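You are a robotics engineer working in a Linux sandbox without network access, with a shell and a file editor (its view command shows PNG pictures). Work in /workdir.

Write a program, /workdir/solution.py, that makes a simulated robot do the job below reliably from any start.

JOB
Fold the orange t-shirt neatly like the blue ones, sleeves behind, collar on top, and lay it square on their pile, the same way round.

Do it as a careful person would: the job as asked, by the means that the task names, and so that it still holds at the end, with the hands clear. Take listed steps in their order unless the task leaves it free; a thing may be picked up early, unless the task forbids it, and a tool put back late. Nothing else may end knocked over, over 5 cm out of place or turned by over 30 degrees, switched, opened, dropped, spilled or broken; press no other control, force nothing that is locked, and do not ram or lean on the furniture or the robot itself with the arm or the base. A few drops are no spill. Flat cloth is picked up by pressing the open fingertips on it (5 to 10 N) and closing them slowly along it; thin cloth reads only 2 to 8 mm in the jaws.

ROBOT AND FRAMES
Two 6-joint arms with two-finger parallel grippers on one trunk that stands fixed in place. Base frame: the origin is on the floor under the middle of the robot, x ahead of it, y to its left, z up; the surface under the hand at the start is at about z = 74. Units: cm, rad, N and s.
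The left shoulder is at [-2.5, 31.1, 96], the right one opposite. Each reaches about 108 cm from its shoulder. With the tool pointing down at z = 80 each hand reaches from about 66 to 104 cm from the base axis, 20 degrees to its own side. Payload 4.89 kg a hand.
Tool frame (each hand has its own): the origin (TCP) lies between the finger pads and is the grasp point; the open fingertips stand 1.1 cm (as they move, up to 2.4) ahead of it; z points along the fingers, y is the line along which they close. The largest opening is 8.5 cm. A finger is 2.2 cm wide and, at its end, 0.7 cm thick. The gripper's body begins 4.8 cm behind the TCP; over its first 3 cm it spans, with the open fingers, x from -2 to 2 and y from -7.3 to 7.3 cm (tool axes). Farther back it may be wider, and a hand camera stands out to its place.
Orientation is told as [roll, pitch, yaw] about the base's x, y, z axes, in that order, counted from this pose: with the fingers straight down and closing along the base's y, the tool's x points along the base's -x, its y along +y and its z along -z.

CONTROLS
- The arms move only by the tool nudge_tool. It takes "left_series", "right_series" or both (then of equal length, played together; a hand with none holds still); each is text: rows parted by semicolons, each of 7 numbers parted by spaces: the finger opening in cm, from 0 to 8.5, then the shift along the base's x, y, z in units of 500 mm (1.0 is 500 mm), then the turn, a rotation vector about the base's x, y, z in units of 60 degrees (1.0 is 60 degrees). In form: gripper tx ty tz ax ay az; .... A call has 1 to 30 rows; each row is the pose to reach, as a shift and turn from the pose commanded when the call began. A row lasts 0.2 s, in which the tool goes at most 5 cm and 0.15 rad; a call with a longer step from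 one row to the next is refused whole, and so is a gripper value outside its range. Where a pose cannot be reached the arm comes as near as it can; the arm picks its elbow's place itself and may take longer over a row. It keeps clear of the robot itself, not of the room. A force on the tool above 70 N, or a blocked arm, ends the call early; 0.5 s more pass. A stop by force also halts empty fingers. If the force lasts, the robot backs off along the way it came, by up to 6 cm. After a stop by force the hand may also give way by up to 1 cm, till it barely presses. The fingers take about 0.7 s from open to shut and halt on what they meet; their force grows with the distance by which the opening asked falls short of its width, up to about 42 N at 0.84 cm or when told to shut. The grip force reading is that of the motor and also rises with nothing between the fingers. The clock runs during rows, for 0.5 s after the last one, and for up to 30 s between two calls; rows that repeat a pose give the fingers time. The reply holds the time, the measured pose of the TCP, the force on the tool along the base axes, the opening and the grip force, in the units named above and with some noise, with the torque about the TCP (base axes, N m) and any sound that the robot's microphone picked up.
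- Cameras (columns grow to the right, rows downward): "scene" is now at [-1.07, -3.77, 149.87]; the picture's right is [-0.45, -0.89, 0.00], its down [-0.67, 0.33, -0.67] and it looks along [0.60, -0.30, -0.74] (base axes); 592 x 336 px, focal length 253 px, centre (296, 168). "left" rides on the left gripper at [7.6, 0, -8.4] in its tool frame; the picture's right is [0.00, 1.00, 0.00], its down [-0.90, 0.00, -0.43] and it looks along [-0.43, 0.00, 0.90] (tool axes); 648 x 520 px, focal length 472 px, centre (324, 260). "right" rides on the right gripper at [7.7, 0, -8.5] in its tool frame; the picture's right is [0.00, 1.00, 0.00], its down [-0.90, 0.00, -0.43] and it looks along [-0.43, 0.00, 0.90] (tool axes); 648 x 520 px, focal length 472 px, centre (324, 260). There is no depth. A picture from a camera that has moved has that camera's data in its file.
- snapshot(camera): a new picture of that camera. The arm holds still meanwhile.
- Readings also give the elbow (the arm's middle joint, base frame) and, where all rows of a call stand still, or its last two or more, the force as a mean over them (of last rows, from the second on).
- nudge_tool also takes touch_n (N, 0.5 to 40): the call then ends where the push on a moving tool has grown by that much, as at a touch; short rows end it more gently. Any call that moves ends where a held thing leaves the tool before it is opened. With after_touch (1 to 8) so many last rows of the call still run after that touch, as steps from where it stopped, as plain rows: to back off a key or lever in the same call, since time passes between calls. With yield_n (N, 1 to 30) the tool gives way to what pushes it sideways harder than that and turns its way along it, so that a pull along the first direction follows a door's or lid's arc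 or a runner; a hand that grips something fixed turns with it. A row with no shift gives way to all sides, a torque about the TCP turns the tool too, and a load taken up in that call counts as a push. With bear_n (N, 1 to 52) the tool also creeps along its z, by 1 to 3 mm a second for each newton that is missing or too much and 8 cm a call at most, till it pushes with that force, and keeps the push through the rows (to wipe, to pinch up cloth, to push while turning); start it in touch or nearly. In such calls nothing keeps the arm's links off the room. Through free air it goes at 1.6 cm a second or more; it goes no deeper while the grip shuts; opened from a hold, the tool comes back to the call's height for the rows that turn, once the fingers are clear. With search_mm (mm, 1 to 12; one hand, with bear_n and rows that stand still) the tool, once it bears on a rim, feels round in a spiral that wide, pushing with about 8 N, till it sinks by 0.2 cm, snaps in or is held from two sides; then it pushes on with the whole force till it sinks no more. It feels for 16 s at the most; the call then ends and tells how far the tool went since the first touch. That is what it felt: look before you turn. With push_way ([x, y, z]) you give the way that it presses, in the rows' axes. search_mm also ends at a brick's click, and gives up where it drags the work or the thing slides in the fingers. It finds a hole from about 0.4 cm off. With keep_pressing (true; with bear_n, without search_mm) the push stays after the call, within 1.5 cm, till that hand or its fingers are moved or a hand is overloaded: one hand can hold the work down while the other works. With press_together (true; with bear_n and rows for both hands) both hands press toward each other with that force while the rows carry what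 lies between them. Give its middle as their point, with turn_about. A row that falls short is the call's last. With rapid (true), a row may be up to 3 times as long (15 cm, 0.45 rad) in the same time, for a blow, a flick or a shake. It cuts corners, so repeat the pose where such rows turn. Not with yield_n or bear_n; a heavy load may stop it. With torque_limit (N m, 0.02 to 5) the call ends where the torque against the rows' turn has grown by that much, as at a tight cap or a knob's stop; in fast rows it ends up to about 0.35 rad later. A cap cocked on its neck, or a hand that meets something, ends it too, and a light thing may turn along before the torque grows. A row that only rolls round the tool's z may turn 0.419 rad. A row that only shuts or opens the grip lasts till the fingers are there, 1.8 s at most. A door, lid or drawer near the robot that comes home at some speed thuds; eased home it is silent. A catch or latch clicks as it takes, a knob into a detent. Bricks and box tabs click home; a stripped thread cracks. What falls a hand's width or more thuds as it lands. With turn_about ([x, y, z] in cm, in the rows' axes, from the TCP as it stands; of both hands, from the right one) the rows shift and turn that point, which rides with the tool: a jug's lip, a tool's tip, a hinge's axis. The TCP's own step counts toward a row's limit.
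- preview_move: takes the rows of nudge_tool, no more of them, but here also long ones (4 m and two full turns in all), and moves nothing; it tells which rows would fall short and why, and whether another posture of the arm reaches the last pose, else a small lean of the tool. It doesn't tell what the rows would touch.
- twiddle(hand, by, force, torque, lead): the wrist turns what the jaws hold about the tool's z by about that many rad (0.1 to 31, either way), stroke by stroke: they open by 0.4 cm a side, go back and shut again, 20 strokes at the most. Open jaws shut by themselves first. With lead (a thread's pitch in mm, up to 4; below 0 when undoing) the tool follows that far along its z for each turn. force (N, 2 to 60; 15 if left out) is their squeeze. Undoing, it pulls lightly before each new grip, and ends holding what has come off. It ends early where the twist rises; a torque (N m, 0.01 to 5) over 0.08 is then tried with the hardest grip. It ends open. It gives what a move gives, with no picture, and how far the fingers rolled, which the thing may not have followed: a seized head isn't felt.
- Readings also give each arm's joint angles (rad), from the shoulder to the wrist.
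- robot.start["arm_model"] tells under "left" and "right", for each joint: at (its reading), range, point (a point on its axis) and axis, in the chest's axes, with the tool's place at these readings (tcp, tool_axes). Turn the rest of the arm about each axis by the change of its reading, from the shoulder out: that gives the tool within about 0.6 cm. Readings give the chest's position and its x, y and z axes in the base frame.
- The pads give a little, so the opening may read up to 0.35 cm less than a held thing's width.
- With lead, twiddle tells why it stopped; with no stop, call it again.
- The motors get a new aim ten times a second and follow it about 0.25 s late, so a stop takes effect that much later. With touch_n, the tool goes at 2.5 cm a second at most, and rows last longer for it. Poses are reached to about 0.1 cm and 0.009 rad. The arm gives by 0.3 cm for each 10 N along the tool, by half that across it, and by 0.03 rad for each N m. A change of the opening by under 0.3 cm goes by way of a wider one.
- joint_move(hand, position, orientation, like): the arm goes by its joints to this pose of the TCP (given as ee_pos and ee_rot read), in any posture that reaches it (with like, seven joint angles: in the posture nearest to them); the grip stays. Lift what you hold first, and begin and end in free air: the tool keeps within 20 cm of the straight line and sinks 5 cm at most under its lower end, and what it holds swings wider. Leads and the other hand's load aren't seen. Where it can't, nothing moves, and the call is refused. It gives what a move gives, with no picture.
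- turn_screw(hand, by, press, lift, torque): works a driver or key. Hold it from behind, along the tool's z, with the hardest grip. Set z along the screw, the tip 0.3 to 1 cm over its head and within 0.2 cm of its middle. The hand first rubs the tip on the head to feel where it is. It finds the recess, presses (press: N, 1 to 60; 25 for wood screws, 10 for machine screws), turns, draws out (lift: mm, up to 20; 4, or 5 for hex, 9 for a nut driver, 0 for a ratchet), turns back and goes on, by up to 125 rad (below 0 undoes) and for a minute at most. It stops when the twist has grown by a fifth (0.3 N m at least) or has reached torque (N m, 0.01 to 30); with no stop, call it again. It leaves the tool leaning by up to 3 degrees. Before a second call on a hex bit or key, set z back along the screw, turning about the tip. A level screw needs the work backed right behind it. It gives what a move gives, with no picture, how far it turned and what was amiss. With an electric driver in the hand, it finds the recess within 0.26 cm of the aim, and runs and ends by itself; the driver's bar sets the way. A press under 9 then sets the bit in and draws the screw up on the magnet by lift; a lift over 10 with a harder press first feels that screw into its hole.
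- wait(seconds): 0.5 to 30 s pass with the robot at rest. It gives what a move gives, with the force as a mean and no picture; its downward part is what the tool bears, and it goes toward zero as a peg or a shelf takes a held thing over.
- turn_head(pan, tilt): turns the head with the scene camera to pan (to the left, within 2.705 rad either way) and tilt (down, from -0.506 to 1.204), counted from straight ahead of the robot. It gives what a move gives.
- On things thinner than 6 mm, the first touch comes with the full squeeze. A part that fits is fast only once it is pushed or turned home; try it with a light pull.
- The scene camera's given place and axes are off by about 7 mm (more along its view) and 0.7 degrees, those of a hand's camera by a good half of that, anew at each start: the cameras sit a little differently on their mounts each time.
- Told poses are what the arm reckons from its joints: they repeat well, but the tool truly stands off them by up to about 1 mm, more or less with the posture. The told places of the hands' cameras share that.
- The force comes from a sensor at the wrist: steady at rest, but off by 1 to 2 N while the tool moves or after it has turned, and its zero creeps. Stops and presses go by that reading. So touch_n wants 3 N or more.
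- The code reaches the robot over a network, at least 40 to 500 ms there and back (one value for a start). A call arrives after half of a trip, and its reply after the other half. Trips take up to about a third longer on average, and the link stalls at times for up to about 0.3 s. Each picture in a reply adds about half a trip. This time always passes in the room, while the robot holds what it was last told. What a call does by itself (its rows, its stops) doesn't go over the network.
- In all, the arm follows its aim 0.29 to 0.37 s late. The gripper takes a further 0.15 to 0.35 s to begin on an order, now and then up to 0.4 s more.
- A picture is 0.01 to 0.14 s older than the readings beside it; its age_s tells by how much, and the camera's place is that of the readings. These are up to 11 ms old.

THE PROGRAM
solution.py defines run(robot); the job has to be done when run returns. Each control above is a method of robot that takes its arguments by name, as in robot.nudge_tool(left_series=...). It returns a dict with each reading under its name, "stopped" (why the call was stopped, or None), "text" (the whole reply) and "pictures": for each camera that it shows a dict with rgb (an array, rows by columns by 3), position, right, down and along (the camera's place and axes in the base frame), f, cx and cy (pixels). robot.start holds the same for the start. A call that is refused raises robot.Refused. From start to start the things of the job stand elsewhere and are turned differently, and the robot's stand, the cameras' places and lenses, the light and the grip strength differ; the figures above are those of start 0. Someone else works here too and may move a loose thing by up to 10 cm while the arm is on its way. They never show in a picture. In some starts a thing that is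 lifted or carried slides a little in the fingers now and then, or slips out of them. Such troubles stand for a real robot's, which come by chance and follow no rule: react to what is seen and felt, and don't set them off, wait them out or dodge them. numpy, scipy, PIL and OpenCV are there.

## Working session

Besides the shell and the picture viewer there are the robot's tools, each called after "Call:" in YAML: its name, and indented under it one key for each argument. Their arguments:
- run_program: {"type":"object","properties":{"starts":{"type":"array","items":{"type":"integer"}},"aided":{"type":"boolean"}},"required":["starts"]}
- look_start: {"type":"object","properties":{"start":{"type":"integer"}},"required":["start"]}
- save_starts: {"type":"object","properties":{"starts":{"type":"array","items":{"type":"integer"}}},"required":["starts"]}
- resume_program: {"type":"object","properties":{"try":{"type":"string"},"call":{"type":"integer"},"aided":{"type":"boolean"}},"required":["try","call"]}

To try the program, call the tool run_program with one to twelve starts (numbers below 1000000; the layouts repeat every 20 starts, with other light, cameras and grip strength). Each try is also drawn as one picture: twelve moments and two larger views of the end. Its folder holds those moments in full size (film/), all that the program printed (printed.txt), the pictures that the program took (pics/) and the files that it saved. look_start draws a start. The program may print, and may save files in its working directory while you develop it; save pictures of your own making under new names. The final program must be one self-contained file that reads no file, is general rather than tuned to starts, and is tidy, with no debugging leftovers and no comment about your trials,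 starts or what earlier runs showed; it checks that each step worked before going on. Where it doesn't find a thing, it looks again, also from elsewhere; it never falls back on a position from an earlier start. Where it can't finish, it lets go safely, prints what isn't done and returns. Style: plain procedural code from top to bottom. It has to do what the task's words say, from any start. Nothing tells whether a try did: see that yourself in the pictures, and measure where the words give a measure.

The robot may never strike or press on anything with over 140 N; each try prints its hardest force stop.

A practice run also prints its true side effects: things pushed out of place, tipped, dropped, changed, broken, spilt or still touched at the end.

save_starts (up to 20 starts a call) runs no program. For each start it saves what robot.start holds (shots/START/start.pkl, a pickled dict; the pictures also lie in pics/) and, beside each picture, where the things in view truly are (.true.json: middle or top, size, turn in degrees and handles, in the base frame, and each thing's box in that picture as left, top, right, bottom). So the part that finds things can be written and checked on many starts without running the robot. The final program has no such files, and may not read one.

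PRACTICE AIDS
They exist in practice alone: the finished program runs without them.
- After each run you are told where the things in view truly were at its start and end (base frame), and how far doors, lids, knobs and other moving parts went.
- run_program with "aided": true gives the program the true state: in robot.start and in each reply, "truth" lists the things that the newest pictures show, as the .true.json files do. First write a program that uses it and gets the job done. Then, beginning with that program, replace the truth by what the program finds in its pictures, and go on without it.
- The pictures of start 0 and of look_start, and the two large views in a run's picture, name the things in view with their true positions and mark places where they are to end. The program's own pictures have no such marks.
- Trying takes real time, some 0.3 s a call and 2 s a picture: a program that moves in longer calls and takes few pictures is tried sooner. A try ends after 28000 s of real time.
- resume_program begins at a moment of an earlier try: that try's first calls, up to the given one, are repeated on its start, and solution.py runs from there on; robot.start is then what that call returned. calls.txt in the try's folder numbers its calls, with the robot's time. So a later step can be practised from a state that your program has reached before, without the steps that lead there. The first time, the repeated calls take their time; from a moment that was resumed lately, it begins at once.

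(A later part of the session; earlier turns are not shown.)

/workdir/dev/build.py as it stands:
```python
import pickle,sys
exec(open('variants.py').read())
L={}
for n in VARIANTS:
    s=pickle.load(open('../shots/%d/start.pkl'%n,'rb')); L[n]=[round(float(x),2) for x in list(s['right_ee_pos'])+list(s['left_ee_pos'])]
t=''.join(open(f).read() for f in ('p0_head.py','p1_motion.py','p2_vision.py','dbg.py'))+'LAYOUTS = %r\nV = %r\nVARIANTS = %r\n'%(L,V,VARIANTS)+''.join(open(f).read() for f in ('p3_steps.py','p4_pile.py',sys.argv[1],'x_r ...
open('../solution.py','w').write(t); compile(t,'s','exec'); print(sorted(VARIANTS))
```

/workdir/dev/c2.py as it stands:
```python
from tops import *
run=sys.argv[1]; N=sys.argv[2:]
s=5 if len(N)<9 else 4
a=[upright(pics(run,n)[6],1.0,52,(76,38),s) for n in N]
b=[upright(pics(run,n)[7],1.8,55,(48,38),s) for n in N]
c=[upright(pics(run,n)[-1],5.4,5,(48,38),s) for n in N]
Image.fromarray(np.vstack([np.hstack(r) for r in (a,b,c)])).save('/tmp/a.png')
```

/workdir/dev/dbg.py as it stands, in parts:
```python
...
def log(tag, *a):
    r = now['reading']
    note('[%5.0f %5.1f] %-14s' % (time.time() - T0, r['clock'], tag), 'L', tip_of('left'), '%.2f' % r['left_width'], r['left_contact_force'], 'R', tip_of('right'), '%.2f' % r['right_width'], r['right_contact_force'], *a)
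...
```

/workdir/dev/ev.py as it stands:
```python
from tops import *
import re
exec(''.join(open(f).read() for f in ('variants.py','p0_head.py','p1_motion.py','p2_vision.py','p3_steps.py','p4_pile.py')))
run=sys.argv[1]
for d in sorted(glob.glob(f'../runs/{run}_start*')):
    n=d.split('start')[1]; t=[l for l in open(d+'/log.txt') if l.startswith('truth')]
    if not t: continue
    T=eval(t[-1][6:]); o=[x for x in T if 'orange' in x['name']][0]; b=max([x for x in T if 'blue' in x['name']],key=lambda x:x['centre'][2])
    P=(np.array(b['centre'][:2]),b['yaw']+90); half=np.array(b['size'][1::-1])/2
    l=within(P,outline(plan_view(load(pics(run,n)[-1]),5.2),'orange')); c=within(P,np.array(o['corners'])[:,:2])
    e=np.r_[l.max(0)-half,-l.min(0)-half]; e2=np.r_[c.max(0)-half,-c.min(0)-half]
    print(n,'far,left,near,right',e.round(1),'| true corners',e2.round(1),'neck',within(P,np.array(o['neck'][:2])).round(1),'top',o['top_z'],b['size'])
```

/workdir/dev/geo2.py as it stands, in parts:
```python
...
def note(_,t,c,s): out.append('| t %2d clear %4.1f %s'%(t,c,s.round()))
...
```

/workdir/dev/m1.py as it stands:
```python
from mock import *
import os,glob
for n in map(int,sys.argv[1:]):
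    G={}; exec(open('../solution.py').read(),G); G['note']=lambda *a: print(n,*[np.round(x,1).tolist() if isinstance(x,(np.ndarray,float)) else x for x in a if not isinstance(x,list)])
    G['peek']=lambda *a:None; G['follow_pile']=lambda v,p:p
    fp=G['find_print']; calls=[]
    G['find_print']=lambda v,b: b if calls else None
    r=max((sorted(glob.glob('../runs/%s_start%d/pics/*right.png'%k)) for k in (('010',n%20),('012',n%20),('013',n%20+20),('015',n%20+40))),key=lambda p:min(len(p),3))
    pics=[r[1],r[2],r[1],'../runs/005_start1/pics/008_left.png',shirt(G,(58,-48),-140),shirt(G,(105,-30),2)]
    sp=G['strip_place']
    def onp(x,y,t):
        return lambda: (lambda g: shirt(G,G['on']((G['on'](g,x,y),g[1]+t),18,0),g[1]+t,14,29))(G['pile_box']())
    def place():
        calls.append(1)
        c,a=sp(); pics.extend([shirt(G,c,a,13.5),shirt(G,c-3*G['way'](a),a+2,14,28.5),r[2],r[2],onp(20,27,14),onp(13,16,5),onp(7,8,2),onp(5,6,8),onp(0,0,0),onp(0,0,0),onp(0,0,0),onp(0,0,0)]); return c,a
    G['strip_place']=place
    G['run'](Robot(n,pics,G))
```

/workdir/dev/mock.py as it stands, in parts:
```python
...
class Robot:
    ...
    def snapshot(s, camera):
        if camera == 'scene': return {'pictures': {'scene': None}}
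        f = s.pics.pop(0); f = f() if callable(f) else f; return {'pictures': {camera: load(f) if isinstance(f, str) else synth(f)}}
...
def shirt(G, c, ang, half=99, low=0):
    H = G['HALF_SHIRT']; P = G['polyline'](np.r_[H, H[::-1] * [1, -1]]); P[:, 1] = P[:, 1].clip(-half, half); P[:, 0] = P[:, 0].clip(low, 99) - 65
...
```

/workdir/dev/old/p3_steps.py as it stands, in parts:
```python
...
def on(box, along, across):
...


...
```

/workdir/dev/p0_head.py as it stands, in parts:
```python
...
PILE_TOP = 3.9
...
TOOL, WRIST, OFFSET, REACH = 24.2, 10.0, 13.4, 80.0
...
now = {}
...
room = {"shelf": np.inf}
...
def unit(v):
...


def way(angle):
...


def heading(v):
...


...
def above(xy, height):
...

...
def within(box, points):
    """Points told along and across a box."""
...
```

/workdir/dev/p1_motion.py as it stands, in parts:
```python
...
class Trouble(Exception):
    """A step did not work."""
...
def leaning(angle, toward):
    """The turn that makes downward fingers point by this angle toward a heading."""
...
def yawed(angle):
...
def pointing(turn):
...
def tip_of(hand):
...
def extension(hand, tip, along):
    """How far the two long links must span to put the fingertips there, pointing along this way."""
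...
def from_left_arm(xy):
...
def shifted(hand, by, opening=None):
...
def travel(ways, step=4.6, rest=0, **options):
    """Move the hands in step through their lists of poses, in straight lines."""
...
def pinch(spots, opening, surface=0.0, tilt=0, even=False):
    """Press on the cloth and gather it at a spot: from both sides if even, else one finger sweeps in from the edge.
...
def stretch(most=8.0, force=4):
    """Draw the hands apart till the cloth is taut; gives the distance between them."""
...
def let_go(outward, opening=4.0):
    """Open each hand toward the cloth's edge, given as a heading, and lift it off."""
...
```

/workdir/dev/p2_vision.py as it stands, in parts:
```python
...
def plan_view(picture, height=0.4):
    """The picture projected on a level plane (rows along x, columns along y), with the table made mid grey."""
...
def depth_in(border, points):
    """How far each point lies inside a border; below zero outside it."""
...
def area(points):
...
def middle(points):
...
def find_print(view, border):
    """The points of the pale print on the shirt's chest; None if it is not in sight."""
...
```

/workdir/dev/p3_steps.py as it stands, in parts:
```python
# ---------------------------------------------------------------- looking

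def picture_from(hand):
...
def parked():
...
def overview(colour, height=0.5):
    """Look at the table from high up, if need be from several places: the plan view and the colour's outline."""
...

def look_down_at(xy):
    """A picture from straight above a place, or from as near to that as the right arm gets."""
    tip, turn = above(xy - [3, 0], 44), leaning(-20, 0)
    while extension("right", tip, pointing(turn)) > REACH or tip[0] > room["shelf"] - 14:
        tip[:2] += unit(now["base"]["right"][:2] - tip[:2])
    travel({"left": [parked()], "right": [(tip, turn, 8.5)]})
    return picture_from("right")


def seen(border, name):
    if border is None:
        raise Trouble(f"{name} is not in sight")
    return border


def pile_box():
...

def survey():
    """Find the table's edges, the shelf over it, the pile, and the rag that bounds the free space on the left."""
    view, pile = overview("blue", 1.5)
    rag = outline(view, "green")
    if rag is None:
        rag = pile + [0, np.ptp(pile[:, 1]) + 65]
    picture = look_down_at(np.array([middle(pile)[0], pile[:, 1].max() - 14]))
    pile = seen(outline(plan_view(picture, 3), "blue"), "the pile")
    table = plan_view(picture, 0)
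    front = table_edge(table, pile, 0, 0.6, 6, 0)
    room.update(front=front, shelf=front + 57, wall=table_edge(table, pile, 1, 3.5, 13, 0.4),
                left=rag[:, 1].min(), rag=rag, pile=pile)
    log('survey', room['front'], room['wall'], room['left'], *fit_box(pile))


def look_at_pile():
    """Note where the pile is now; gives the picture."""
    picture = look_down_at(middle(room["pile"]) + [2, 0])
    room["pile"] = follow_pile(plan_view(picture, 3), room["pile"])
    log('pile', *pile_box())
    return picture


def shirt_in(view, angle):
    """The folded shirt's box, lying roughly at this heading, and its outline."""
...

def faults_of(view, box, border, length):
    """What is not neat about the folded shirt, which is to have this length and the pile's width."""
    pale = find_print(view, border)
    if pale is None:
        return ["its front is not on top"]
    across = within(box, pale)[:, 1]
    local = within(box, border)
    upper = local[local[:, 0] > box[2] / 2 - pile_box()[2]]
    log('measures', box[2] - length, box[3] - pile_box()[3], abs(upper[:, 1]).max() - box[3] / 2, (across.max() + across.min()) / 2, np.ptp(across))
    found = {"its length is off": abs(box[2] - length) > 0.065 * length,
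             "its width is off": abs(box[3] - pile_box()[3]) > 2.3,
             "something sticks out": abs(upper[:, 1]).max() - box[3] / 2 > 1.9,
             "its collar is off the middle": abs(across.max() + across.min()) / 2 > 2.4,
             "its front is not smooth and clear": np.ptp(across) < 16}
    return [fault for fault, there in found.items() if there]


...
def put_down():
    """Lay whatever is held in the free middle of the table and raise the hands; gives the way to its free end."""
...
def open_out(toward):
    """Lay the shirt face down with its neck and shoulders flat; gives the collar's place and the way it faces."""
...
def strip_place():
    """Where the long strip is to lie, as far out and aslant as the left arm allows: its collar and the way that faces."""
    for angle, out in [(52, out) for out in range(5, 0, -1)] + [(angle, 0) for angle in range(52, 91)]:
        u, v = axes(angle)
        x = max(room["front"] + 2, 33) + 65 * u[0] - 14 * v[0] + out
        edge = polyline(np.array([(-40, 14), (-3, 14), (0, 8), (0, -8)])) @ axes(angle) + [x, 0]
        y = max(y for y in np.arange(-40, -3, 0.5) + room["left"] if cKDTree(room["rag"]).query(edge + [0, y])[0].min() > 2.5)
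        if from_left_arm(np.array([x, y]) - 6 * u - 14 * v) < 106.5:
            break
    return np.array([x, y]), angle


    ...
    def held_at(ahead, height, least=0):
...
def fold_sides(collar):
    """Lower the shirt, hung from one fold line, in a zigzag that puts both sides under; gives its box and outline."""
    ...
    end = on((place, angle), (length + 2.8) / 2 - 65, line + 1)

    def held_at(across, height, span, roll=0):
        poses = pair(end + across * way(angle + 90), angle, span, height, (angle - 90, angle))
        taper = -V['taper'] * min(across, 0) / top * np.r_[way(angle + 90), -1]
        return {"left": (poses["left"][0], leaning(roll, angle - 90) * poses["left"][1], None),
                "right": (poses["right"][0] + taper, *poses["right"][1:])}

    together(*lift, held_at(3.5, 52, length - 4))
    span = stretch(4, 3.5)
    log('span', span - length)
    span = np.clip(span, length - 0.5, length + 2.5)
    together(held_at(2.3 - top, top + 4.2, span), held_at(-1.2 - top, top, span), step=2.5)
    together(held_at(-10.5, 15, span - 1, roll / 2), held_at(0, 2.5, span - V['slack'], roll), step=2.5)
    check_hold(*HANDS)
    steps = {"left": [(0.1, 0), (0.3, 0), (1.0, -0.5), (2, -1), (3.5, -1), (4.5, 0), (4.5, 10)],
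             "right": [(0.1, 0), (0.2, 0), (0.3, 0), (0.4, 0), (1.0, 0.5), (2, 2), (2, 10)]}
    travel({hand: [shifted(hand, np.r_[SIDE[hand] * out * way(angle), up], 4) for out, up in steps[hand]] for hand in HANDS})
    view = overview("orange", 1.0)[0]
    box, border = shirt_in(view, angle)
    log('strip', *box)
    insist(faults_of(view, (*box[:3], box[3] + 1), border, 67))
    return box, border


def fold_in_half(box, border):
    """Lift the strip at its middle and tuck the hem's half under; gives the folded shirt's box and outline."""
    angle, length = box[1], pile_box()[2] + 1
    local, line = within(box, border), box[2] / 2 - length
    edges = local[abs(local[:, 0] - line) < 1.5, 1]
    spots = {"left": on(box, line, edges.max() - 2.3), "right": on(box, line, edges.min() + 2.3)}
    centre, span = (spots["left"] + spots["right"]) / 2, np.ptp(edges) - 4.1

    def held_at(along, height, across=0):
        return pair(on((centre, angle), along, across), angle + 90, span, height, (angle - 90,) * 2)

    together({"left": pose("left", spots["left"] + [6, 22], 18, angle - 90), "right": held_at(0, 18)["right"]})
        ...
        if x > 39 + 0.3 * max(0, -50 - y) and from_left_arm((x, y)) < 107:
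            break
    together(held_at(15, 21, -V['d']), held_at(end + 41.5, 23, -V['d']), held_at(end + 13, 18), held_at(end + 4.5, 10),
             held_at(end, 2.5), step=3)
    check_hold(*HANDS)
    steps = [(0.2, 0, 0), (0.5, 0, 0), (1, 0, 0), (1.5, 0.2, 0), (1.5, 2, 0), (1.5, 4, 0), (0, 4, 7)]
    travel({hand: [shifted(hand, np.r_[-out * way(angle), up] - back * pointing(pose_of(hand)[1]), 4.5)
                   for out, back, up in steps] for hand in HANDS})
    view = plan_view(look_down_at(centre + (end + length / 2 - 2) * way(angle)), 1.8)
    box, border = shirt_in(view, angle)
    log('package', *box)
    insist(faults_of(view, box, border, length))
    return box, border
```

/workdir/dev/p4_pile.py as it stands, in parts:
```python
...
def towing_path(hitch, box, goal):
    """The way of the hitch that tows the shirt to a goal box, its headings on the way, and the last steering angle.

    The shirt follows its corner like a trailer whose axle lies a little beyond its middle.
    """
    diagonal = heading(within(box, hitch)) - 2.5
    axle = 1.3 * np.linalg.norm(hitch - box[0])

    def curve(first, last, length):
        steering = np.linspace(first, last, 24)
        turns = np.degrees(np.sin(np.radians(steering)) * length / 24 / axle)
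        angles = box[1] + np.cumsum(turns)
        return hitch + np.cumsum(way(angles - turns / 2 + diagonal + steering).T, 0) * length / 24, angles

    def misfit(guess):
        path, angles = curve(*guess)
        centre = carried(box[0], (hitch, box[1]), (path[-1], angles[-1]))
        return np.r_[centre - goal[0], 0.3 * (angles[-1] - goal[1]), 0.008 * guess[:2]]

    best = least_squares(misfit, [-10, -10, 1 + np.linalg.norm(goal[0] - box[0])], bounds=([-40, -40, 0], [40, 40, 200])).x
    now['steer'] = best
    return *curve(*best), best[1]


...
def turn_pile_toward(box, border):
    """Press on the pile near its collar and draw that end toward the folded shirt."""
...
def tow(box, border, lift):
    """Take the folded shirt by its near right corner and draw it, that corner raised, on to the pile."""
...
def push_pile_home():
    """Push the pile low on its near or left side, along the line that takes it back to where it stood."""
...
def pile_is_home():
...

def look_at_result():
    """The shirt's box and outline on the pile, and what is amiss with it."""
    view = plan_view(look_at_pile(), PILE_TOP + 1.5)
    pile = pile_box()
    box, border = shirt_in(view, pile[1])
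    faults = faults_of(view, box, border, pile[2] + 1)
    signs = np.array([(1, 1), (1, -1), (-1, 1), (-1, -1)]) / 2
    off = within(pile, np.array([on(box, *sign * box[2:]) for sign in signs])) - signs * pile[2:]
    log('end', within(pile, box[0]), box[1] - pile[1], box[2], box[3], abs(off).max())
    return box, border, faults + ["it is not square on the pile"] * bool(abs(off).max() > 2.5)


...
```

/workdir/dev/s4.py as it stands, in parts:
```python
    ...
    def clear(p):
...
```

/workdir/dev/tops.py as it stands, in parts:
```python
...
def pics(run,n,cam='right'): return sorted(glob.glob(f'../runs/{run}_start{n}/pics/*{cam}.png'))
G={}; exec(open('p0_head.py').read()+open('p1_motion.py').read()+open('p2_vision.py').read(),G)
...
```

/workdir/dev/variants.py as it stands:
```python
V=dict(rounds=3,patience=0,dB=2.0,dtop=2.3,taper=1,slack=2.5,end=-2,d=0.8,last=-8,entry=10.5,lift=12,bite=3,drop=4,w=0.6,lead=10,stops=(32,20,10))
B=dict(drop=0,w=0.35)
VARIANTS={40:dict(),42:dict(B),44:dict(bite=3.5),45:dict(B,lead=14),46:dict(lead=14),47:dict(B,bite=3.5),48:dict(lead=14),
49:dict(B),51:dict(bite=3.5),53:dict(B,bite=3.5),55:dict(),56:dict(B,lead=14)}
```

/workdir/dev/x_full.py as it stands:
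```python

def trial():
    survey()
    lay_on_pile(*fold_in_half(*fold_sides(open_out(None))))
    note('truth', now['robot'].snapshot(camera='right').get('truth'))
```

View /tmp/a.png

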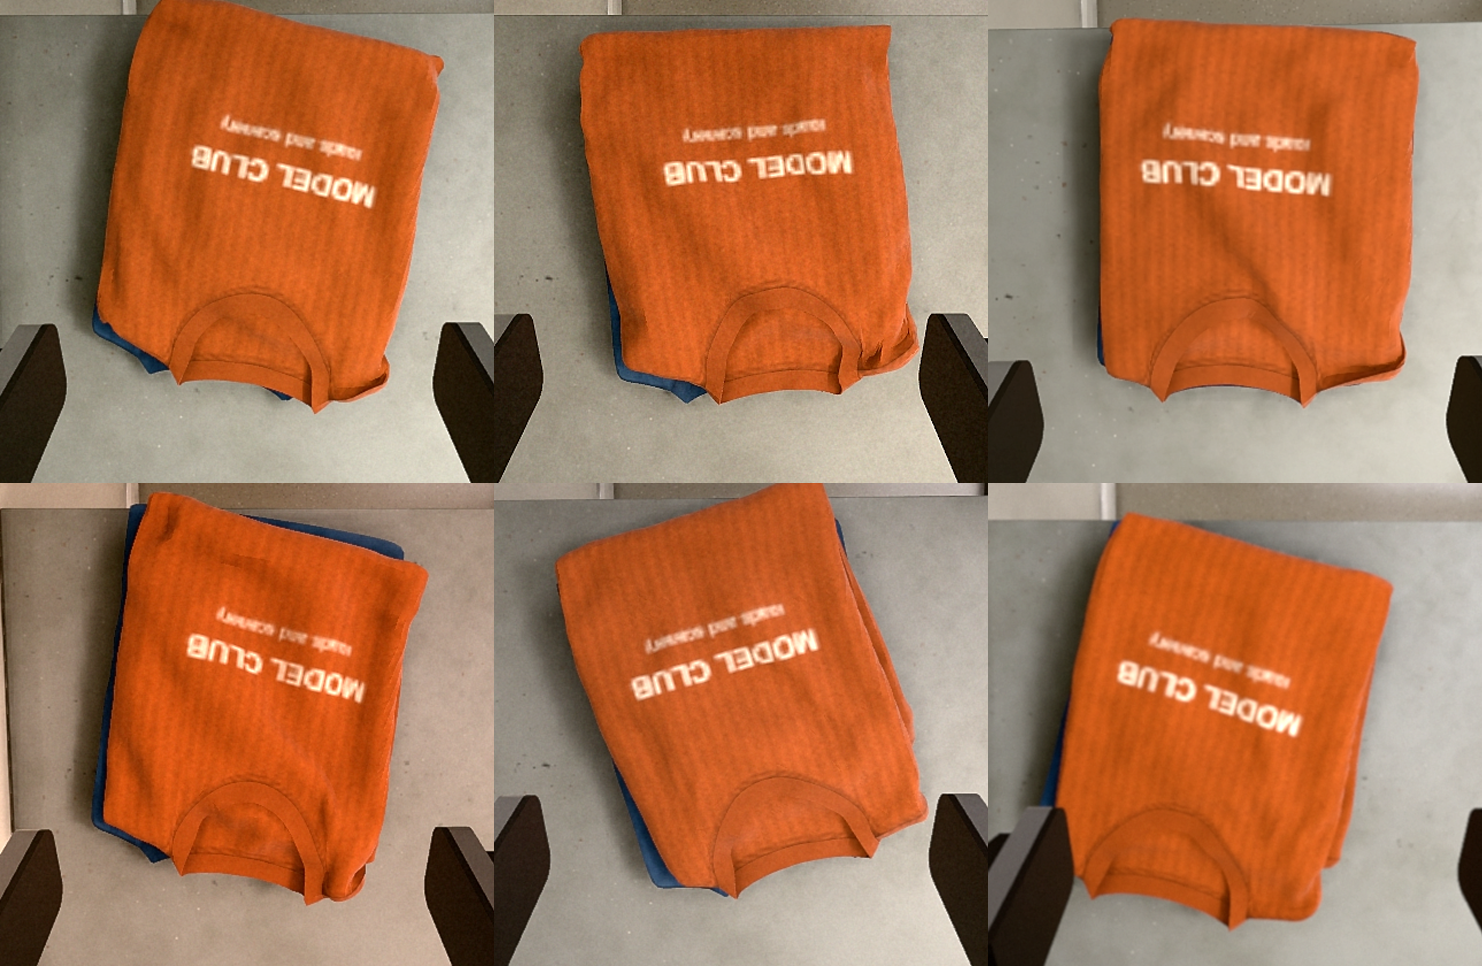

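View /tmp/b.png

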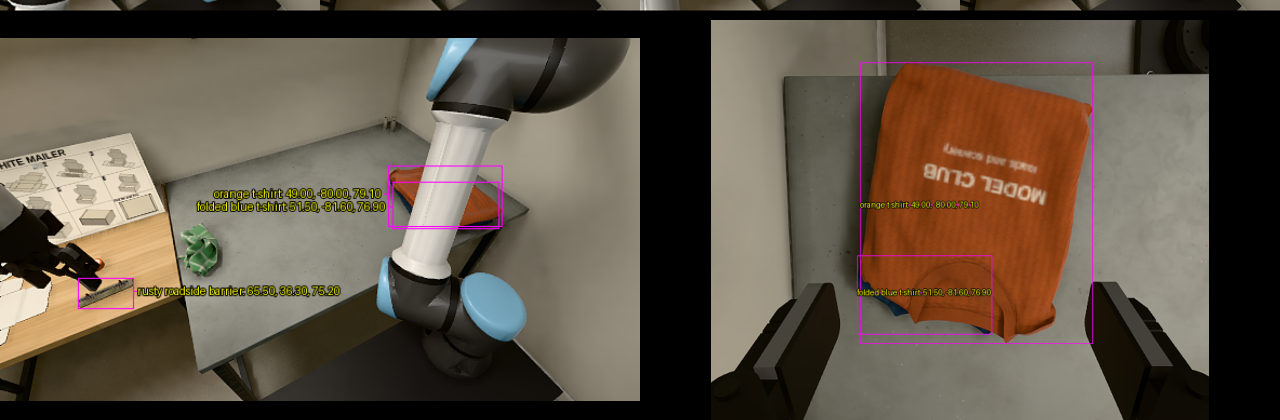

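```bash
cd /workdir/dev; mkdir -p old20; cp p*.py variants.py old20/; cat > sub.py <<'E'
def sub(f,a,b):
    s=open(f).read(); assert s.count(a)==1,(f,a,s.count(a)); open(f,'w').write(s.replace(a,b))
def block(f,a,b,t):
    s=open(f).read(); i=s.index(a); j=s.index(b,i+1) if b else len(s); open(f,'w').write(s[:i]+t+s[j:])
E
python3 - <<'E'
from sub import *
block('p3_steps.py','def look_down_at','def seen','''def look_down_at(xy, angle=0):
    """A picture from straight above a place, or from as near to that as the right arm gets, facing this way."""
    tip, turn = above(xy - 3 * way(angle), 44), yawed(angle) * leaning(-20, 0)
    while extension("right", tip, pointing(turn)) > REACH or tip[0] > room["shelf"] - 14:
        tip[:2] += unit(now["base"]["right"][:2] - tip[:2])
    travel({"left": [parked()], "right": [(tip, turn, 8.5)]})
    return picture_from("right")


''')
sub('p3_steps.py','look_down_at(middle(room["pile"]) + [2, 0])','look_down_at(on(pile_box(), 2, 0), pile_box()[1])')
sub('p3_steps.py','look_down_at(centre + (end + length / 2 - 2) * way(angle))','look_down_at(centre + (end + length / 2 - 2) * way(angle), angle - 10)')
sub('p3_steps.py','''        if from_left_arm(np.array([x, y]) - 6 * u - 14 * v) < 106.5:''','''        if from_left_arm(np.array([x, y]) - 6 * u - 14 * v) < 106.5 and not (out and x > room["shelf"] + 3):''')
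sub('p3_steps.py','''held_at(3.5, 52, length - 4))
    span = stretch(4, 3.5)''','''held_at(3.5, 52, length - 2))
    span = stretch(4.5, 3.5)''')
sub('p3_steps.py','np.clip(span, length - 0.5, length + 2.5)',"np.clip(span - V['ease'], length + 2, length + 5.5)")
block('p3_steps.py','def faults_of','# ------------','''def faults_of(view, box, border, length, width, leeway=0.0):
    """What is not neat about the folded shirt, which is to have this length and width."""
    pale = find_print(view, border)
    if pale is None:
        return ["the shirt's front is not on top"]
    across, local = within(box, pale)[:, 1], within(box, border)
    upper = local[local[:, 0] > box[2] / 2 - pile_box()[2]]
    log('measures', box[2] - length, box[3] - width, abs(upper[:, 1]).max() - box[3] / 2, (across.max() + across.min()) / 2, np.ptp(across))
    excess = {"the folded length is off": abs(box[2] - length) - 2.1,
              "the folded width is off": abs(box[3] - width) - 2.1,
              "something sticks out": abs(upper[:, 1]).max() - box[3] / 2 - 1.5,
              "the collar is off the middle": abs(across.max() + across.min()) / 2 - 2.4,
              "the shirt's front is not smooth": 16.2 - np.ptp(across)}
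    return [fault for fault, amount in excess.items() if amount > leeway]


def insist(faults):
    if faults:
        note('faults', faults)
    if faults and not now["last attempt"] and V['strict']:
        raise Trouble(", ".join(faults))


''')
sub('p3_steps.py','def survey','def folded_size():\n    return np.array(pile_box()[2:]) + [1, 0.4]\n\n\ndef survey')
sub('p3_steps.py','insist(faults_of(view, (*box[:3], box[3] + 1), border, 67))','insist(faults_of(view, box, border, 67.5, width - 1.6, leeway=2))')
sub('p3_steps.py','insist(faults_of(view, box, border, length))','insist(faults_of(view, box, border, *folded_size(), leeway=0.7))')
sub('p3_steps.py','pile_box()[2] + 1\n',"pile_box()[2] + V['dL']\n")

sub('p4_pile.py','''    The shirt follows its corner like a trailer whose axle lies a little beyond its middle.
    """
    diagonal = heading(within(box, hitch)) - 2.5''','''    The shirt follows its corner like a trailer whose axle lies a little beyond its middle. While its rear climbs
    the pile, it trails to one side.
    """
    diagonal = heading(within(box, hitch))''')
sub('p4_pile.py','''        return hitch + np.cumsum(way(angles - turns / 2 + diagonal + steering).T''','''        aside = np.interp(np.linspace(length, 0, 24), [18, 24], [V['aside'], 0])
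        return hitch + np.cumsum(way(angles - turns / 2 + diagonal - aside + steering).T''')
block('p4_pile.py','def look_at_result',None,'''def restore_pile():
    for _ in range(3):
        if not pile_is_home():
            try:
                push_pile_home()
            except Trouble as trouble:
                print("Pushing the pile back:", trouble)
                travel({"right": [shifted("right", [0, 0, 12])]})
            look_at_pile()


def look_at_result():
    """The shirt's box and outline on the pile, and what is amiss with it."""
    view = plan_view(look_at_pile(), PILE_TOP + 1.5)
    pile, size = pile_box(), folded_size()
    box, border = shirt_in(view, pile[1])
    faults, local = faults_of(view, box, border, *size), within(pile, border)
    overhang = np.r_[local.max(0) - size / 2, -local.min(0) - size / 2]
    log('end', within(pile, box[0]), box[1] - pile[1], box[2], box[3], overhang)
    if abs(overhang).max() > 2.7 or abs(box[1] - pile[1]) > 7:
        faults.append("the shirt is not square on the pile")
    return box, border, faults


def lay_on_pile(box, border):
    """Tow the folded shirt on to the pile, again if it falls short; gives what is amiss in the end."""
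    turn_pile_toward(box, border)
    for lift in (V['lift'], 15, 17):
        try:
            tow(box, border, lift)
        except Trouble as trouble:
            print("Towing the shirt:", trouble)
            log('trouble', trouble)
            let_go({"right": pile_box()[1] - 145}, 6)
            box, border = shirt_in(plan_view(look_down_at(tip_of("right")[:2] + 18 * way(75), 30), 3), box[1] - 15)
            insist(["the folded shirt has come apart"] * bool(area(border) < 0.75 * folded_size().prod()))
            continue
        box, border, _ = look_at_result()
        if within(pile_box(), box[0]) @ way(38) < 1.8:
            break
    restore_pile()
    return look_at_result()[2]


# ---------------------------------------------------------------- the job

def start_over():
    """Drop the shirt loosely in the free middle of the table; gives the way to its longest end."""
    toward = put_down()
    if toward is None:
        border = overview("orange", 1.5)[1]
        spots = (border[::10] + middle(border)) / 2
        spot = spots[(np.minimum(depth_in(border, spots), 6) + np.minimum(abs(depth_in(room["pile"], spots)), 5)
                      + np.minimum(spots[:, 0] - room["front"], 12)).argmax()]
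        pinch({"right": (spot, 90, 0)}, opening=7, surface=1 + PILE_TOP * (depth_in(room["pile"], [spot])[0] > 0), even=True)
        toward = put_down()
    restore_pile()
    return toward
''')
sub('m1.py',"onp(20,27,14),onp(13,16,5),onp(7,8,2),onp(5,6,8),","onp(19,27,14),onp(14,16,3),onp(8,7,0),")
open('variants.py','w').write('''V=dict(rounds=5,strict=0,again=0,dB=2.0,dtop=3.0,taper=1.2,slack=2.5,end=-2,d=1.3,last=-5,entry=10.5,lift=12,bite=3,drop=2,w=0.5,lead=10,stops=(32,20,10),aside=11,ease=0.7,dL=0.7)
A=dict(again=1)
VARIANTS={40:dict(A),42:dict(last=-12),44:dict(A,ease=0.3),45:dict(),46:dict(A,last=-12),48:dict(A),50:dict(A,ease=0.3),
51:dict(bite=3.25),54:dict(A,bite=3.25),55:dict(last=-12,bite=3.25),57:dict(A,bite=3.25),59:dict(A,ease=0.3)}
''')
open('x_full.py','w').write('''
def trial():
    now['last attempt'] = False
    survey()
    note('faults', lay_on_pile(*fold_in_half(*fold_sides(open_out(None)))))
    note('truth', now['robot'].snapshot(camera='right').get('truth'))
    if V['again']:
        log('again'); V['rounds'] = 4
        open_out(start_over()); log('reopened')
''')
E
sed -i 's/^    G\[.run.\](Robot(n,pics,G))/    G["start_over"]=lambda: 1\/0\n&/' m1.py
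python3 build.py x_full.py; python3 m1.py 40 42 44 45 46 48 49 50 51 53 54 55 57 59 2>&1 | grep -E "REACH|rror|rouble|swing|steering" | grep -v ZeroDiv | cut -c1-170 | awk '/swing/{print; getline; print; next} !/steering/'
```

```text
[40, 42, 44, 45, 46, 48, 50, 51, 54, 55, 57, 59]
40 swing -0.2 [13.5, 0.0] 20
40 steering [-23.1, -3.8, 60.1] -0.0
40 [    2 194.0] trouble        L [40.0, 24.0, 106.0] 8.50 R [51.7, -90.6, 118.0] 8.50
42 swing -0.3 [13.6, 0.0] 30
42 steering [-24.0, -11.2, 53.8] -0.0
44 swing -0.1 [13.8, 0.0] 10
44 steering [-24.5, -1.4, 68.4] -0.0
44 [    2 191.2] trouble        L [40.0, 24.0, 106.0] 8.50 R [41.6, -81.3, 118.0] 8.50
45 swing -0.3 [13.7, 0.0] 30
45 steering [-30.7, -3.9, 52.8] -0.0
46 swing -0.4 [13.7, 0.0] 38
46 steering [-23.9, -9.1, 51.3] -0.0
46 [    2 195.6] trouble        L [40.0, 24.0, 106.0] 8.50 R [57.7, -80.2, 118.0] 8.50
48 swing -0.2 [13.7, 0.0] 24
48 steering [-25.7, -1.6, 69.1] -0.0
48 [    2 195.0] trouble        L [40.0, 24.0, 106.0] 8.50 R [39.9, -84.5, 118.0] 8.50
49 swing -0.4 [13.6, 0.0] 44
49 steering [-29.6, -9.7, 54.5] -0.0
50 swing -0.3 [13.8, -0.0] 30
50 steering [-34.5, -2.6, 53.6] -0.0
50 [    2 193.8] trouble        L [40.0, 24.0, 106.0] 8.50 R [46.2, -80.4, 118.0] 8.50
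51 swing -0.2 [13.8, -0.0] 18
51 steering [-29.2, -4.7, 59.5] -0.0
53 swing -0.3 [13.8, 0.0] 30
53 steering [-32.8, -7.1, 51.0] -0.0
54 swing -0.2 [14.2, 0.0] 24
54 steering [-32.1, -1.1, 55.3] -0.0
54 [    2 194.4] trouble        L [40.0, 24.0, 106.0] 8.50 R [54.9, -83.6, 118.0] 8.50
55 swing -0.3 [13.9, -0.0] 34
55 steering [-27.9, -11.2, 52.7] -0.0
57 swing -0.3 [13.8, 0.0] 30
57 steering [-27.6, -2.7, 58.2] -0.0
57 [    2 193.6] trouble        L [40.0, 24.0, 106.0] 8.50 R [47.0, -79.1, 118.0] 8.50
59 swing -0.3 [14.1, 0.0] 28
59 steering [-34.3, -2.7, 49.9] -0.0
59 [    2 194.6] trouble        L [40.0, 24.0, 106.0] 8.50 R [59.9, -79.4, 118.0] 8.50
```

```bash
cd /workdir/dev; python3 - <<'E'
from sub import *
sub('x_full.py',"    note('truth', now['robot'].snapshot(camera='right').get('truth'))","    r = now['robot'].snapshot(camera='right'); note('truth', r.get('truth'))\n    import pickle; pickle.dump(dict(r['pictures']['right']), open('final.pkl', 'wb'))")
sub('m1.py','    G["start_over"]=lambda: 1/0\n','''    so=G["start_over"]
    def again():
        pics[:]=[onp(0,0,0),r[1],'../runs/005_start1/pics/008_left.png',shirt(G,(58,-48),-140)]; calls.clear(); return so()
    G["start_over"]=again
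''')
sub('m1.py',"onp(0,0,0)]); return","onp(0,0,0),onp(0,0,0),onp(0,0,0)]); return")
open('tops.py','a').write('''
import pickle,os
_load=load
def load(f): return pickle.load(open(f,'rb')) if f.endswith('.pkl') else _load(f)
def final(run,n):
    f=f'../runs/{run}_start{n}/final.pkl'; return f if os.path.exists(f) else pics(run,n)[-1]
''')
sub('c2.py','pics(run,n)[-1]','final(run,n)'); sub('ev.py','pics(run,n)[-1]','final(run,n)')
E
python3 build.py x_full.py; python3 m1.py 40 44 46 48 54 59 2>&1 | grep -E "REACH|rror|rouble|reopened|put down" | cut -c1-170; rm -f final.pkl log.txt
```

```text
[40, 42, 44, 45, 46, 48, 50, 51, 54, 55, 57, 59]
40 [    2 226.8] put down       L [40.0, 24.0, 106.0] 8.50 R [44.4, -42.7, 91.0] 6.00
40 [    2 273.6] reopened       L [40.0, 24.0, 106.0] 8.50 R [38.0, -36.0, 144.6] 8.50
44 [    1 223.2] put down       L [40.0, 24.0, 106.0] 8.50 R [42.0, -37.1, 91.0] 6.00
44 [    2 269.4] reopened       L [40.0, 24.0, 106.0] 8.50 R [38.0, -36.0, 144.6] 8.50
46 [    2 227.8] put down       L [40.0, 24.0, 106.0] 8.50 R [48.8, -35.5, 91.0] 6.00
46 [    2 274.8] reopened       L [40.0, 24.0, 106.0] 8.50 R [38.0, -36.0, 144.6] 8.50
48 [    2 227.4] put down       L [40.0, 24.0, 106.0] 8.50 R [42.0, -37.3, 91.0] 6.00
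48 [    2 273.6] reopened       L [40.0, 24.0, 106.0] 8.50 R [38.0, -36.0, 144.6] 8.50
54 [    2 227.0] put down       L [40.0, 24.0, 106.0] 8.50 R [49.0, -40.7, 91.0] 6.00
54 [    2 273.8] reopened       L [40.0, 24.0, 106.0] 8.50 R [38.0, -36.0, 144.6] 8.50
59 [    2 225.6] put down       L [40.0, 24.0, 106.0] 8.50 R [52.8, -41.1, 91.0] 6.00
59 [    2 273.2] reopened       L [40.0, 24.0, 106.0] 8.50 R [38.0, -36.0, 144.6] 8.50
```

Call:
run_program:
  starts: [40,42,44,45,46,48,50,51,54,55,57,59]
  aided: true

```text
start 40: the program ran to its end; ended at 439 s after 156 calls; force stops 0; side effects: none; picture: runs/021_start40/film.png
truly, at the start (base frame, cm): orange t-shirt middle [54.3, -30.1, 78.4], its own corners (two of the hem, then the upper outer ends) [[44.9, -29.7, 74.4], [55.6, -28.4, 74.2], [44.6, -41.8, 75.2], [48.3, -23.3, 74.1]], the middle of its top edge [64.9, -34.8, 74.4], 12% lying open; green rag middle [67.7, 2.6, 76.1], its own corners [[68.2, 8.7, 74.2], [59.5, 5.1, 74.2], [75.1, 4.7, 76.4], [77.9, 3.9, 74.1]], 24% lying open
truly, at the end (base frame, cm): orange t-shirt middle [82.3, -26.6, 76.4], its own corners (two of the hem, then the upper outer ends) [[81.4, -12.3, 79.0], [67.2, -14.8, 74.2], [81.4, -64.7, 75.0], [79.8, -13.7, 80.1]], the middle of its top edge [76.8, -28.7, 75.6], 25% lying open; rusty roadside barrier middle [65.5, 31.3, 75.2], turned -86.0 degrees

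start 42: the program ran to its end; ended at 72 s after 27 calls; force stops 0; side effects: work tee is still touched; picture: runs/021_start42/film.png
truly, at the start (base frame, cm): orange t-shirt middle [59.8, -34.7, 78.4], its own corners (two of the hem, then the upper outer ends) [[50.4, -35.8, 74.5], [60.9, -32.8, 74.2], [52.1, -47.8, 75.2], [52.8, -28.9, 74.1]], the middle of its top edge [71.0, -37.7, 74.4], 12% lying open; green rag middle [72.7, 2.6, 76.1], its own corners [[73.2, 8.7, 74.2], [64.5, 5.1, 74.2], [80.1, 4.7, 76.4], [82.9, 3.9, 74.1]], 24% lying open; folded blue t-shirt middle [58.2, -85.6, 76.9], turned -94.0 degrees; folded blue t-shirt middle [59.8, -85.8, 74.9], turned -96.0 degrees
truly, at the end (base frame, cm): orange t-shirt middle [70.8, -40.4, 80.7], its own corners (two of the hem, then the upper outer ends) [[70.7, -23.1, 75.2], [61.4, -29.8, 76.4], [74.8, -64.2, 91.6], [54.5, -37.7, 74.1]], the middle of its top edge [62.6, -54.6, 88.2], 31% lying open; folded blue t-shirt middle [58.2, -85.6, 76.9], turned -94.0 degrees; folded blue t-shirt middle [59.8, -85.8, 74.9], turned -96.0 degrees

start 44: the program ran to its end; ended at 449 s after 160 calls; force stops 0; side effects: none; picture: runs/021_start44/film.png
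truly, at the start (base frame, cm): orange t-shirt middle [47.0, -30.1, 78.4], its own corners (two of the hem, then the upper outer ends) [[37.7, -31.8, 74.4], [47.9, -28.1, 74.2], [40.1, -43.7, 75.2], [39.6, -24.8, 74.1]], the middle of its top edge [58.3, -32.3, 74.4], 12% lying open; green rag middle [57.7, 7.6, 76.1], its own corners [[58.1, 13.7, 74.2], [49.5, 10.1, 74.2], [65.1, 9.7, 76.4], [67.9, 8.9, 74.1]], 24% lying open
truly, at the end (base frame, cm): orange t-shirt middle [66.1, -20.2, 75.7], its own corners (two of the hem, then the upper outer ends) [[70.1, -54.6, 74.2], [47.4, -43.4, 74.6], [48.8, -1.4, 76.5], [67.0, -7.9, 74.5]], the middle of its top edge [70.8, -8.7, 77.8], 44% lying open; rusty roadside barrier middle [55.5, 36.3, 75.2], turned -86.0 degrees; green rag middle [60.6, 6.7, 75.6], its own corners [[61.3, 14.6, 74.5], [47.7, 7.6, 75.4], [71.8, 4.8, 74.7], [68.2, 9.8, 74.1]], 30% lying open
Opening the shirt again: stopped in row 16 (left hand): the held thing left the tool; the commanded pose is now the measured one

start 45: the program ran to its end; ended at 228 s after 80 calls; force stops 0; side effects: none; picture: runs/021_start45/film.png
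truly, at the start (base frame, cm): orange t-shirt middle [54.7, -27.7, 78.4], its own corners (two of the hem, then the upper outer ends) [[45.3, -27.3, 74.4], [56.0, -26.0, 74.2], [45.0, -39.4, 75.2], [48.7, -20.9, 74.1]], the middle of its top edge [65.3, -32.4, 74.4], 12% lying open; folded blue t-shirt middle [53.6, -69.4, 76.9], turned -100.0 degrees; folded blue t-shirt middle [55.1, -69.2, 74.9], turned -102.0 degrees; green rag middle [67.7, 12.6, 76.1], its own corners [[68.1, 18.7, 74.2], [59.5, 15.1, 74.2], [75.1, 14.7, 76.4], [77.9, 13.9, 74.1]], 24% lying open
truly, at the end (base frame, cm): orange t-shirt middle [50.5, -68.8, 79.2], its own corners (two of the hem, then the upper outer ends) [[62.7, -71.2, 79.0], [60.1, -76.4, 78.6], [58.4, -71.0, 79.5], [55.3, -77.0, 79.5]], the middle of its top edge [69.1, -73.4, 78.1], 28% lying open; folded blue t-shirt middle [52.4, -68.6, 76.9], turned -101.0 degrees; green rag middle [67.7, 12.6, 76.1], its own corners [[68.2, 18.7, 74.2], [59.5, 15.1, 74.2], [76.6, 13.9, 76.3], [78.0, 14.7, 74.1]], 24% lying open

start 46: the program ran to its end; ended at 451 s after 160 calls; force stops 0; side effects: none; picture: runs/021_start46/film.png
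truly, at the start (base frame, cm): orange t-shirt middle [57.8, -27.4, 78.4], its own corners (two of the hem, then the upper outer ends) [[48.5, -25.7, 74.4], [59.3, -25.8, 74.2], [46.6, -37.7, 75.2], [52.8, -19.8, 74.1]], the middle of its top edge [67.6, -33.4, 74.4], 12% lying open; green rag middle [72.7, 7.6, 76.1], its own corners [[73.1, 13.7, 74.2], [64.5, 10.1, 74.2], [80.1, 9.7, 76.4], [82.9, 8.9, 74.1]], 24% lying open
truly, at the end (base frame, cm): orange t-shirt middle [78.2, -27.7, 74.8], its own corners (two of the hem, then the upper outer ends) [[64.6, -17.2, 76.9], [82.6, -11.2, 77.5], [51.7, -9.1, 74.3], [88.7, -65.9, 75.0]], the middle of its top edge [62.2, -44.8, 74.2], 55% lying open

start 48: the program ran to its end; ended at 411 s after 156 calls; force stops 0; side effects: none; picture: runs/021_start48/film.png
truly, at the start (base frame, cm): orange t-shirt middle [48.2, -32.2, 78.4], its own corners (two of the hem, then the upper outer ends) [[38.8, -33.2, 74.4], [49.2, -30.3, 74.2], [40.3, -45.2, 75.2], [41.2, -26.3, 74.1]], the middle of its top edge [59.3, -35.3, 74.4], 12% lying open; green rag middle [57.7, 7.6, 76.1], its own corners [[58.1, 13.7, 74.2], [49.5, 10.1, 74.2], [65.1, 9.7, 76.4], [67.9, 8.9, 74.1]], 24% lying open; folded blue t-shirt middle [41.5, -84.5, 76.9], turned -95.0 degrees
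truly, at the end (base frame, cm): orange t-shirt middle [64.2, -23.1, 75.3], its own corners (two of the hem, then the upper outer ends) [[33.7, -37.6, 74.2], [42.0, 8.3, 75.0], [68.5, -11.8, 76.7], [73.3, -59.9, 75.1]], the middle of its top edge [63.9, -24.1, 74.6], 55% lying open; rusty roadside barrier middle [55.5, 36.3, 75.2], turned -86.0 degrees; green rag middle [58.4, 7.7, 75.9], its own corners [[58.3, 15.5, 74.3], [50.0, 9.7, 74.4], [69.6, 4.1, 74.8], [68.1, 9.3, 74.1]], 26% lying open

start 50: the program ran to its end; ended at 412 s after 156 calls; force stops 0; side effects: none; picture: runs/021_start50/film.png
truly, at the start (base frame, cm): orange t-shirt middle [53.4, -35.3, 78.4], its own corners (two of the hem, then the upper outer ends) [[44.0, -34.5, 74.5], [54.8, -33.6, 74.2], [43.3, -46.6, 75.2], [47.6, -28.2, 74.1]], the middle of its top edge [63.8, -40.4, 74.4], 12% lying open; green rag middle [62.7, 2.6, 76.1], its own corners [[63.2, 8.7, 74.2], [54.5, 5.1, 74.2], [70.1, 4.7, 76.4], [72.9, 3.9, 74.1]], 24% lying open; folded blue t-shirt middle [47.0, -80.5, 76.9], turned -100.0 degrees
truly, at the end (base frame, cm): orange t-shirt middle [70.9, -29.0, 75.3], its own corners (two of the hem, then the upper outer ends) [[55.0, -41.7, 74.7], [77.9, -67.5, 74.4], [45.9, -29.5, 75.0], [71.1, -8.2, 77.1]], the middle of its top edge [66.5, -10.5, 76.5], 47% lying open; rusty roadside barrier middle [60.5, 31.3, 75.2], turned -86.0 degrees

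start 51: the program ran to its end; ended at 200 s after 80 calls; force stops 0; side effects: none; picture: runs/021_start51/film.png
truly, at the start (base frame, cm): orange t-shirt middle [53.6, -43.1, 78.4], its own corners (two of the hem, then the upper outer ends) [[44.1, -43.5, 74.4], [54.7, -41.2, 74.2], [45.0, -55.6, 75.2], [47.0, -36.8, 74.1]], the middle of its top edge [64.5, -46.8, 74.4], 12% lying open; green rag middle [62.7, -2.4, 76.1], its own corners [[63.2, 3.7, 74.2], [54.5, 0.1, 74.2], [70.2, -0.3, 76.4], [72.9, -1.1, 74.1]], 24% lying open; rusty roadside barrier middle [60.5, 26.3, 75.2], turned -86.0 degrees
truly, at the end (base frame, cm): orange t-shirt middle [46.4, -90.2, 79.1], its own corners (two of the hem, then the upper outer ends) [[59.7, -88.4, 79.5], [59.7, -95.8, 78.8], [55.1, -89.9, 78.7], [54.7, -96.4, 80.6]], the middle of its top edge [64.1, -85.8, 78.1], 28% lying open; rusty roadside barrier middle [60.5, 26.3, 75.2], turned -86.0 degrees; folded blue t-shirt middle [47.1, -89.7, 76.9], turned -84.0 degrees

start 54: the program ran to its end; ended at 448 s after 156 calls; force stops 0; side effects: none; picture: runs/021_start54/film.png
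truly, at the start (base frame, cm): orange t-shirt middle [60.5, -29.4, 78.4], its own corners (two of the hem, then the upper outer ends) [[51.1, -28.8, 74.4], [61.9, -27.7, 74.2], [50.6, -40.9, 75.2], [54.7, -22.4, 74.1]], the middle of its top edge [71.0, -34.3, 74.4], 12% lying open; green rag middle [72.7, 2.6, 76.1], its own corners [[73.2, 8.7, 74.2], [64.5, 5.1, 74.2], [80.1, 4.7, 76.4], [82.9, 3.9, 74.1]], 24% lying open; folded blue t-shirt middle [56.5, -83.9, 76.9], turned -85.0 degrees; folded blue t-shirt middle [58.0, -82.8, 74.9], turned -87.0 degrees
truly, at the end (base frame, cm): orange t-shirt middle [76.3, -31.2, 74.6], its own corners (two of the hem, then the upper outer ends) [[42.8, -52.3, 74.2], [45.6, -5.6, 74.4], [86.5, -21.8, 76.1], [87.4, -66.4, 75.3]], the middle of its top edge [78.2, -30.1, 74.6], 70% lying open

start 55: the program ran to its end; ended at 206 s after 80 calls; force stops 0; side effects: none; picture: runs/021_start55/film.png
truly, at the start (base frame, cm): orange t-shirt middle [58.3, -43.0, 78.4], its own corners (two of the hem, then the upper outer ends) [[48.9, -41.9, 74.4], [59.7, -41.3, 74.2], [47.8, -54.0, 75.2], [52.7, -35.8, 74.1]], the middle of its top edge [68.5, -48.4, 74.4], 12% lying open; green rag middle [72.7, -2.4, 76.1], its own corners [[73.2, 3.7, 74.2], [64.5, 0.1, 74.2], [80.2, -0.3, 76.4], [82.9, -1.1, 74.1]], 24% lying open
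truly, at the end (base frame, cm): orange t-shirt middle [53.5, -89.8, 79.3], its own corners (two of the hem, then the upper outer ends) [[65.2, -88.3, 79.3], [66.2, -97.2, 78.6], [61.6, -89.4, 79.3], [58.7, -93.9, 80.0]], the middle of its top edge [71.9, -93.2, 78.1], 28% lying open; folded blue t-shirt middle [55.2, -89.2, 76.9], turned -94.0 degrees

start 57: the program ran to its end; ended at 473 s after 156 calls; force stops 0; side effects: none; picture: runs/021_start57/film.png
truly, at the start (base frame, cm): orange t-shirt middle [47.4, -27.0, 78.4], its own corners (two of the hem, then the upper outer ends) [[38.0, -26.1, 74.4], [48.8, -25.3, 74.2], [37.2, -38.2, 75.2], [41.7, -19.9, 74.1]], the middle of its top edge [57.7, -32.2, 74.4], 12% lying open; green rag middle [62.7, 7.6, 76.1], its own corners [[63.1, 13.7, 74.2], [54.5, 10.1, 74.2], [70.1, 9.7, 76.4], [72.9, 8.9, 74.1]], 24% lying open; folded blue t-shirt middle [48.5, -79.7, 76.9], turned -99.0 degrees
truly, at the end (base frame, cm): orange t-shirt middle [74.5, -21.6, 75.9], its own corners (two of the hem, then the upper outer ends) [[47.0, -20.0, 74.5], [68.1, -6.9, 74.6], [71.3, -9.9, 76.7], [78.3, -58.8, 74.8]], the middle of its top edge [70.5, -23.1, 74.6], 37% lying open; rusty roadside barrier middle [60.5, 36.3, 75.2], turned -86.0 degrees

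start 59: the program ran to its end; ended at 445 s after 156 calls; force stops 0; side effects: none; picture: runs/021_start59/film.png
truly, at the start (base frame, cm): orange t-shirt middle [60.7, -33.5, 78.4], its own corners (two of the hem, then the upper outer ends) [[51.4, -31.8, 74.4], [62.2, -31.9, 74.2], [49.5, -43.8, 75.2], [55.7, -25.9, 74.1]], the middle of its top edge [70.5, -39.6, 74.4], 12% lying open; folded blue t-shirt middle [63.2, -80.6, 76.9], turned -85.0 degrees; folded blue t-shirt middle [64.7, -79.5, 74.9], turned -87.0 degrees; green rag middle [77.7, 2.6, 76.1], its own corners [[78.2, 8.6, 74.2], [69.5, 5.1, 74.2], [85.2, 4.7, 76.4], [87.9, 3.8, 74.1]], 24% lying open
truly, at the end (base frame, cm): orange t-shirt middle [81.4, -28.8, 75.0], its own corners (two of the hem, then the upper outer ends) [[50.6, -46.5, 74.4], [55.2, -0.2, 74.2], [86.7, -18.2, 75.6], [90.2, -65.0, 75.4]], the middle of its top edge [81.7, -29.2, 74.6], 63% lying open
```

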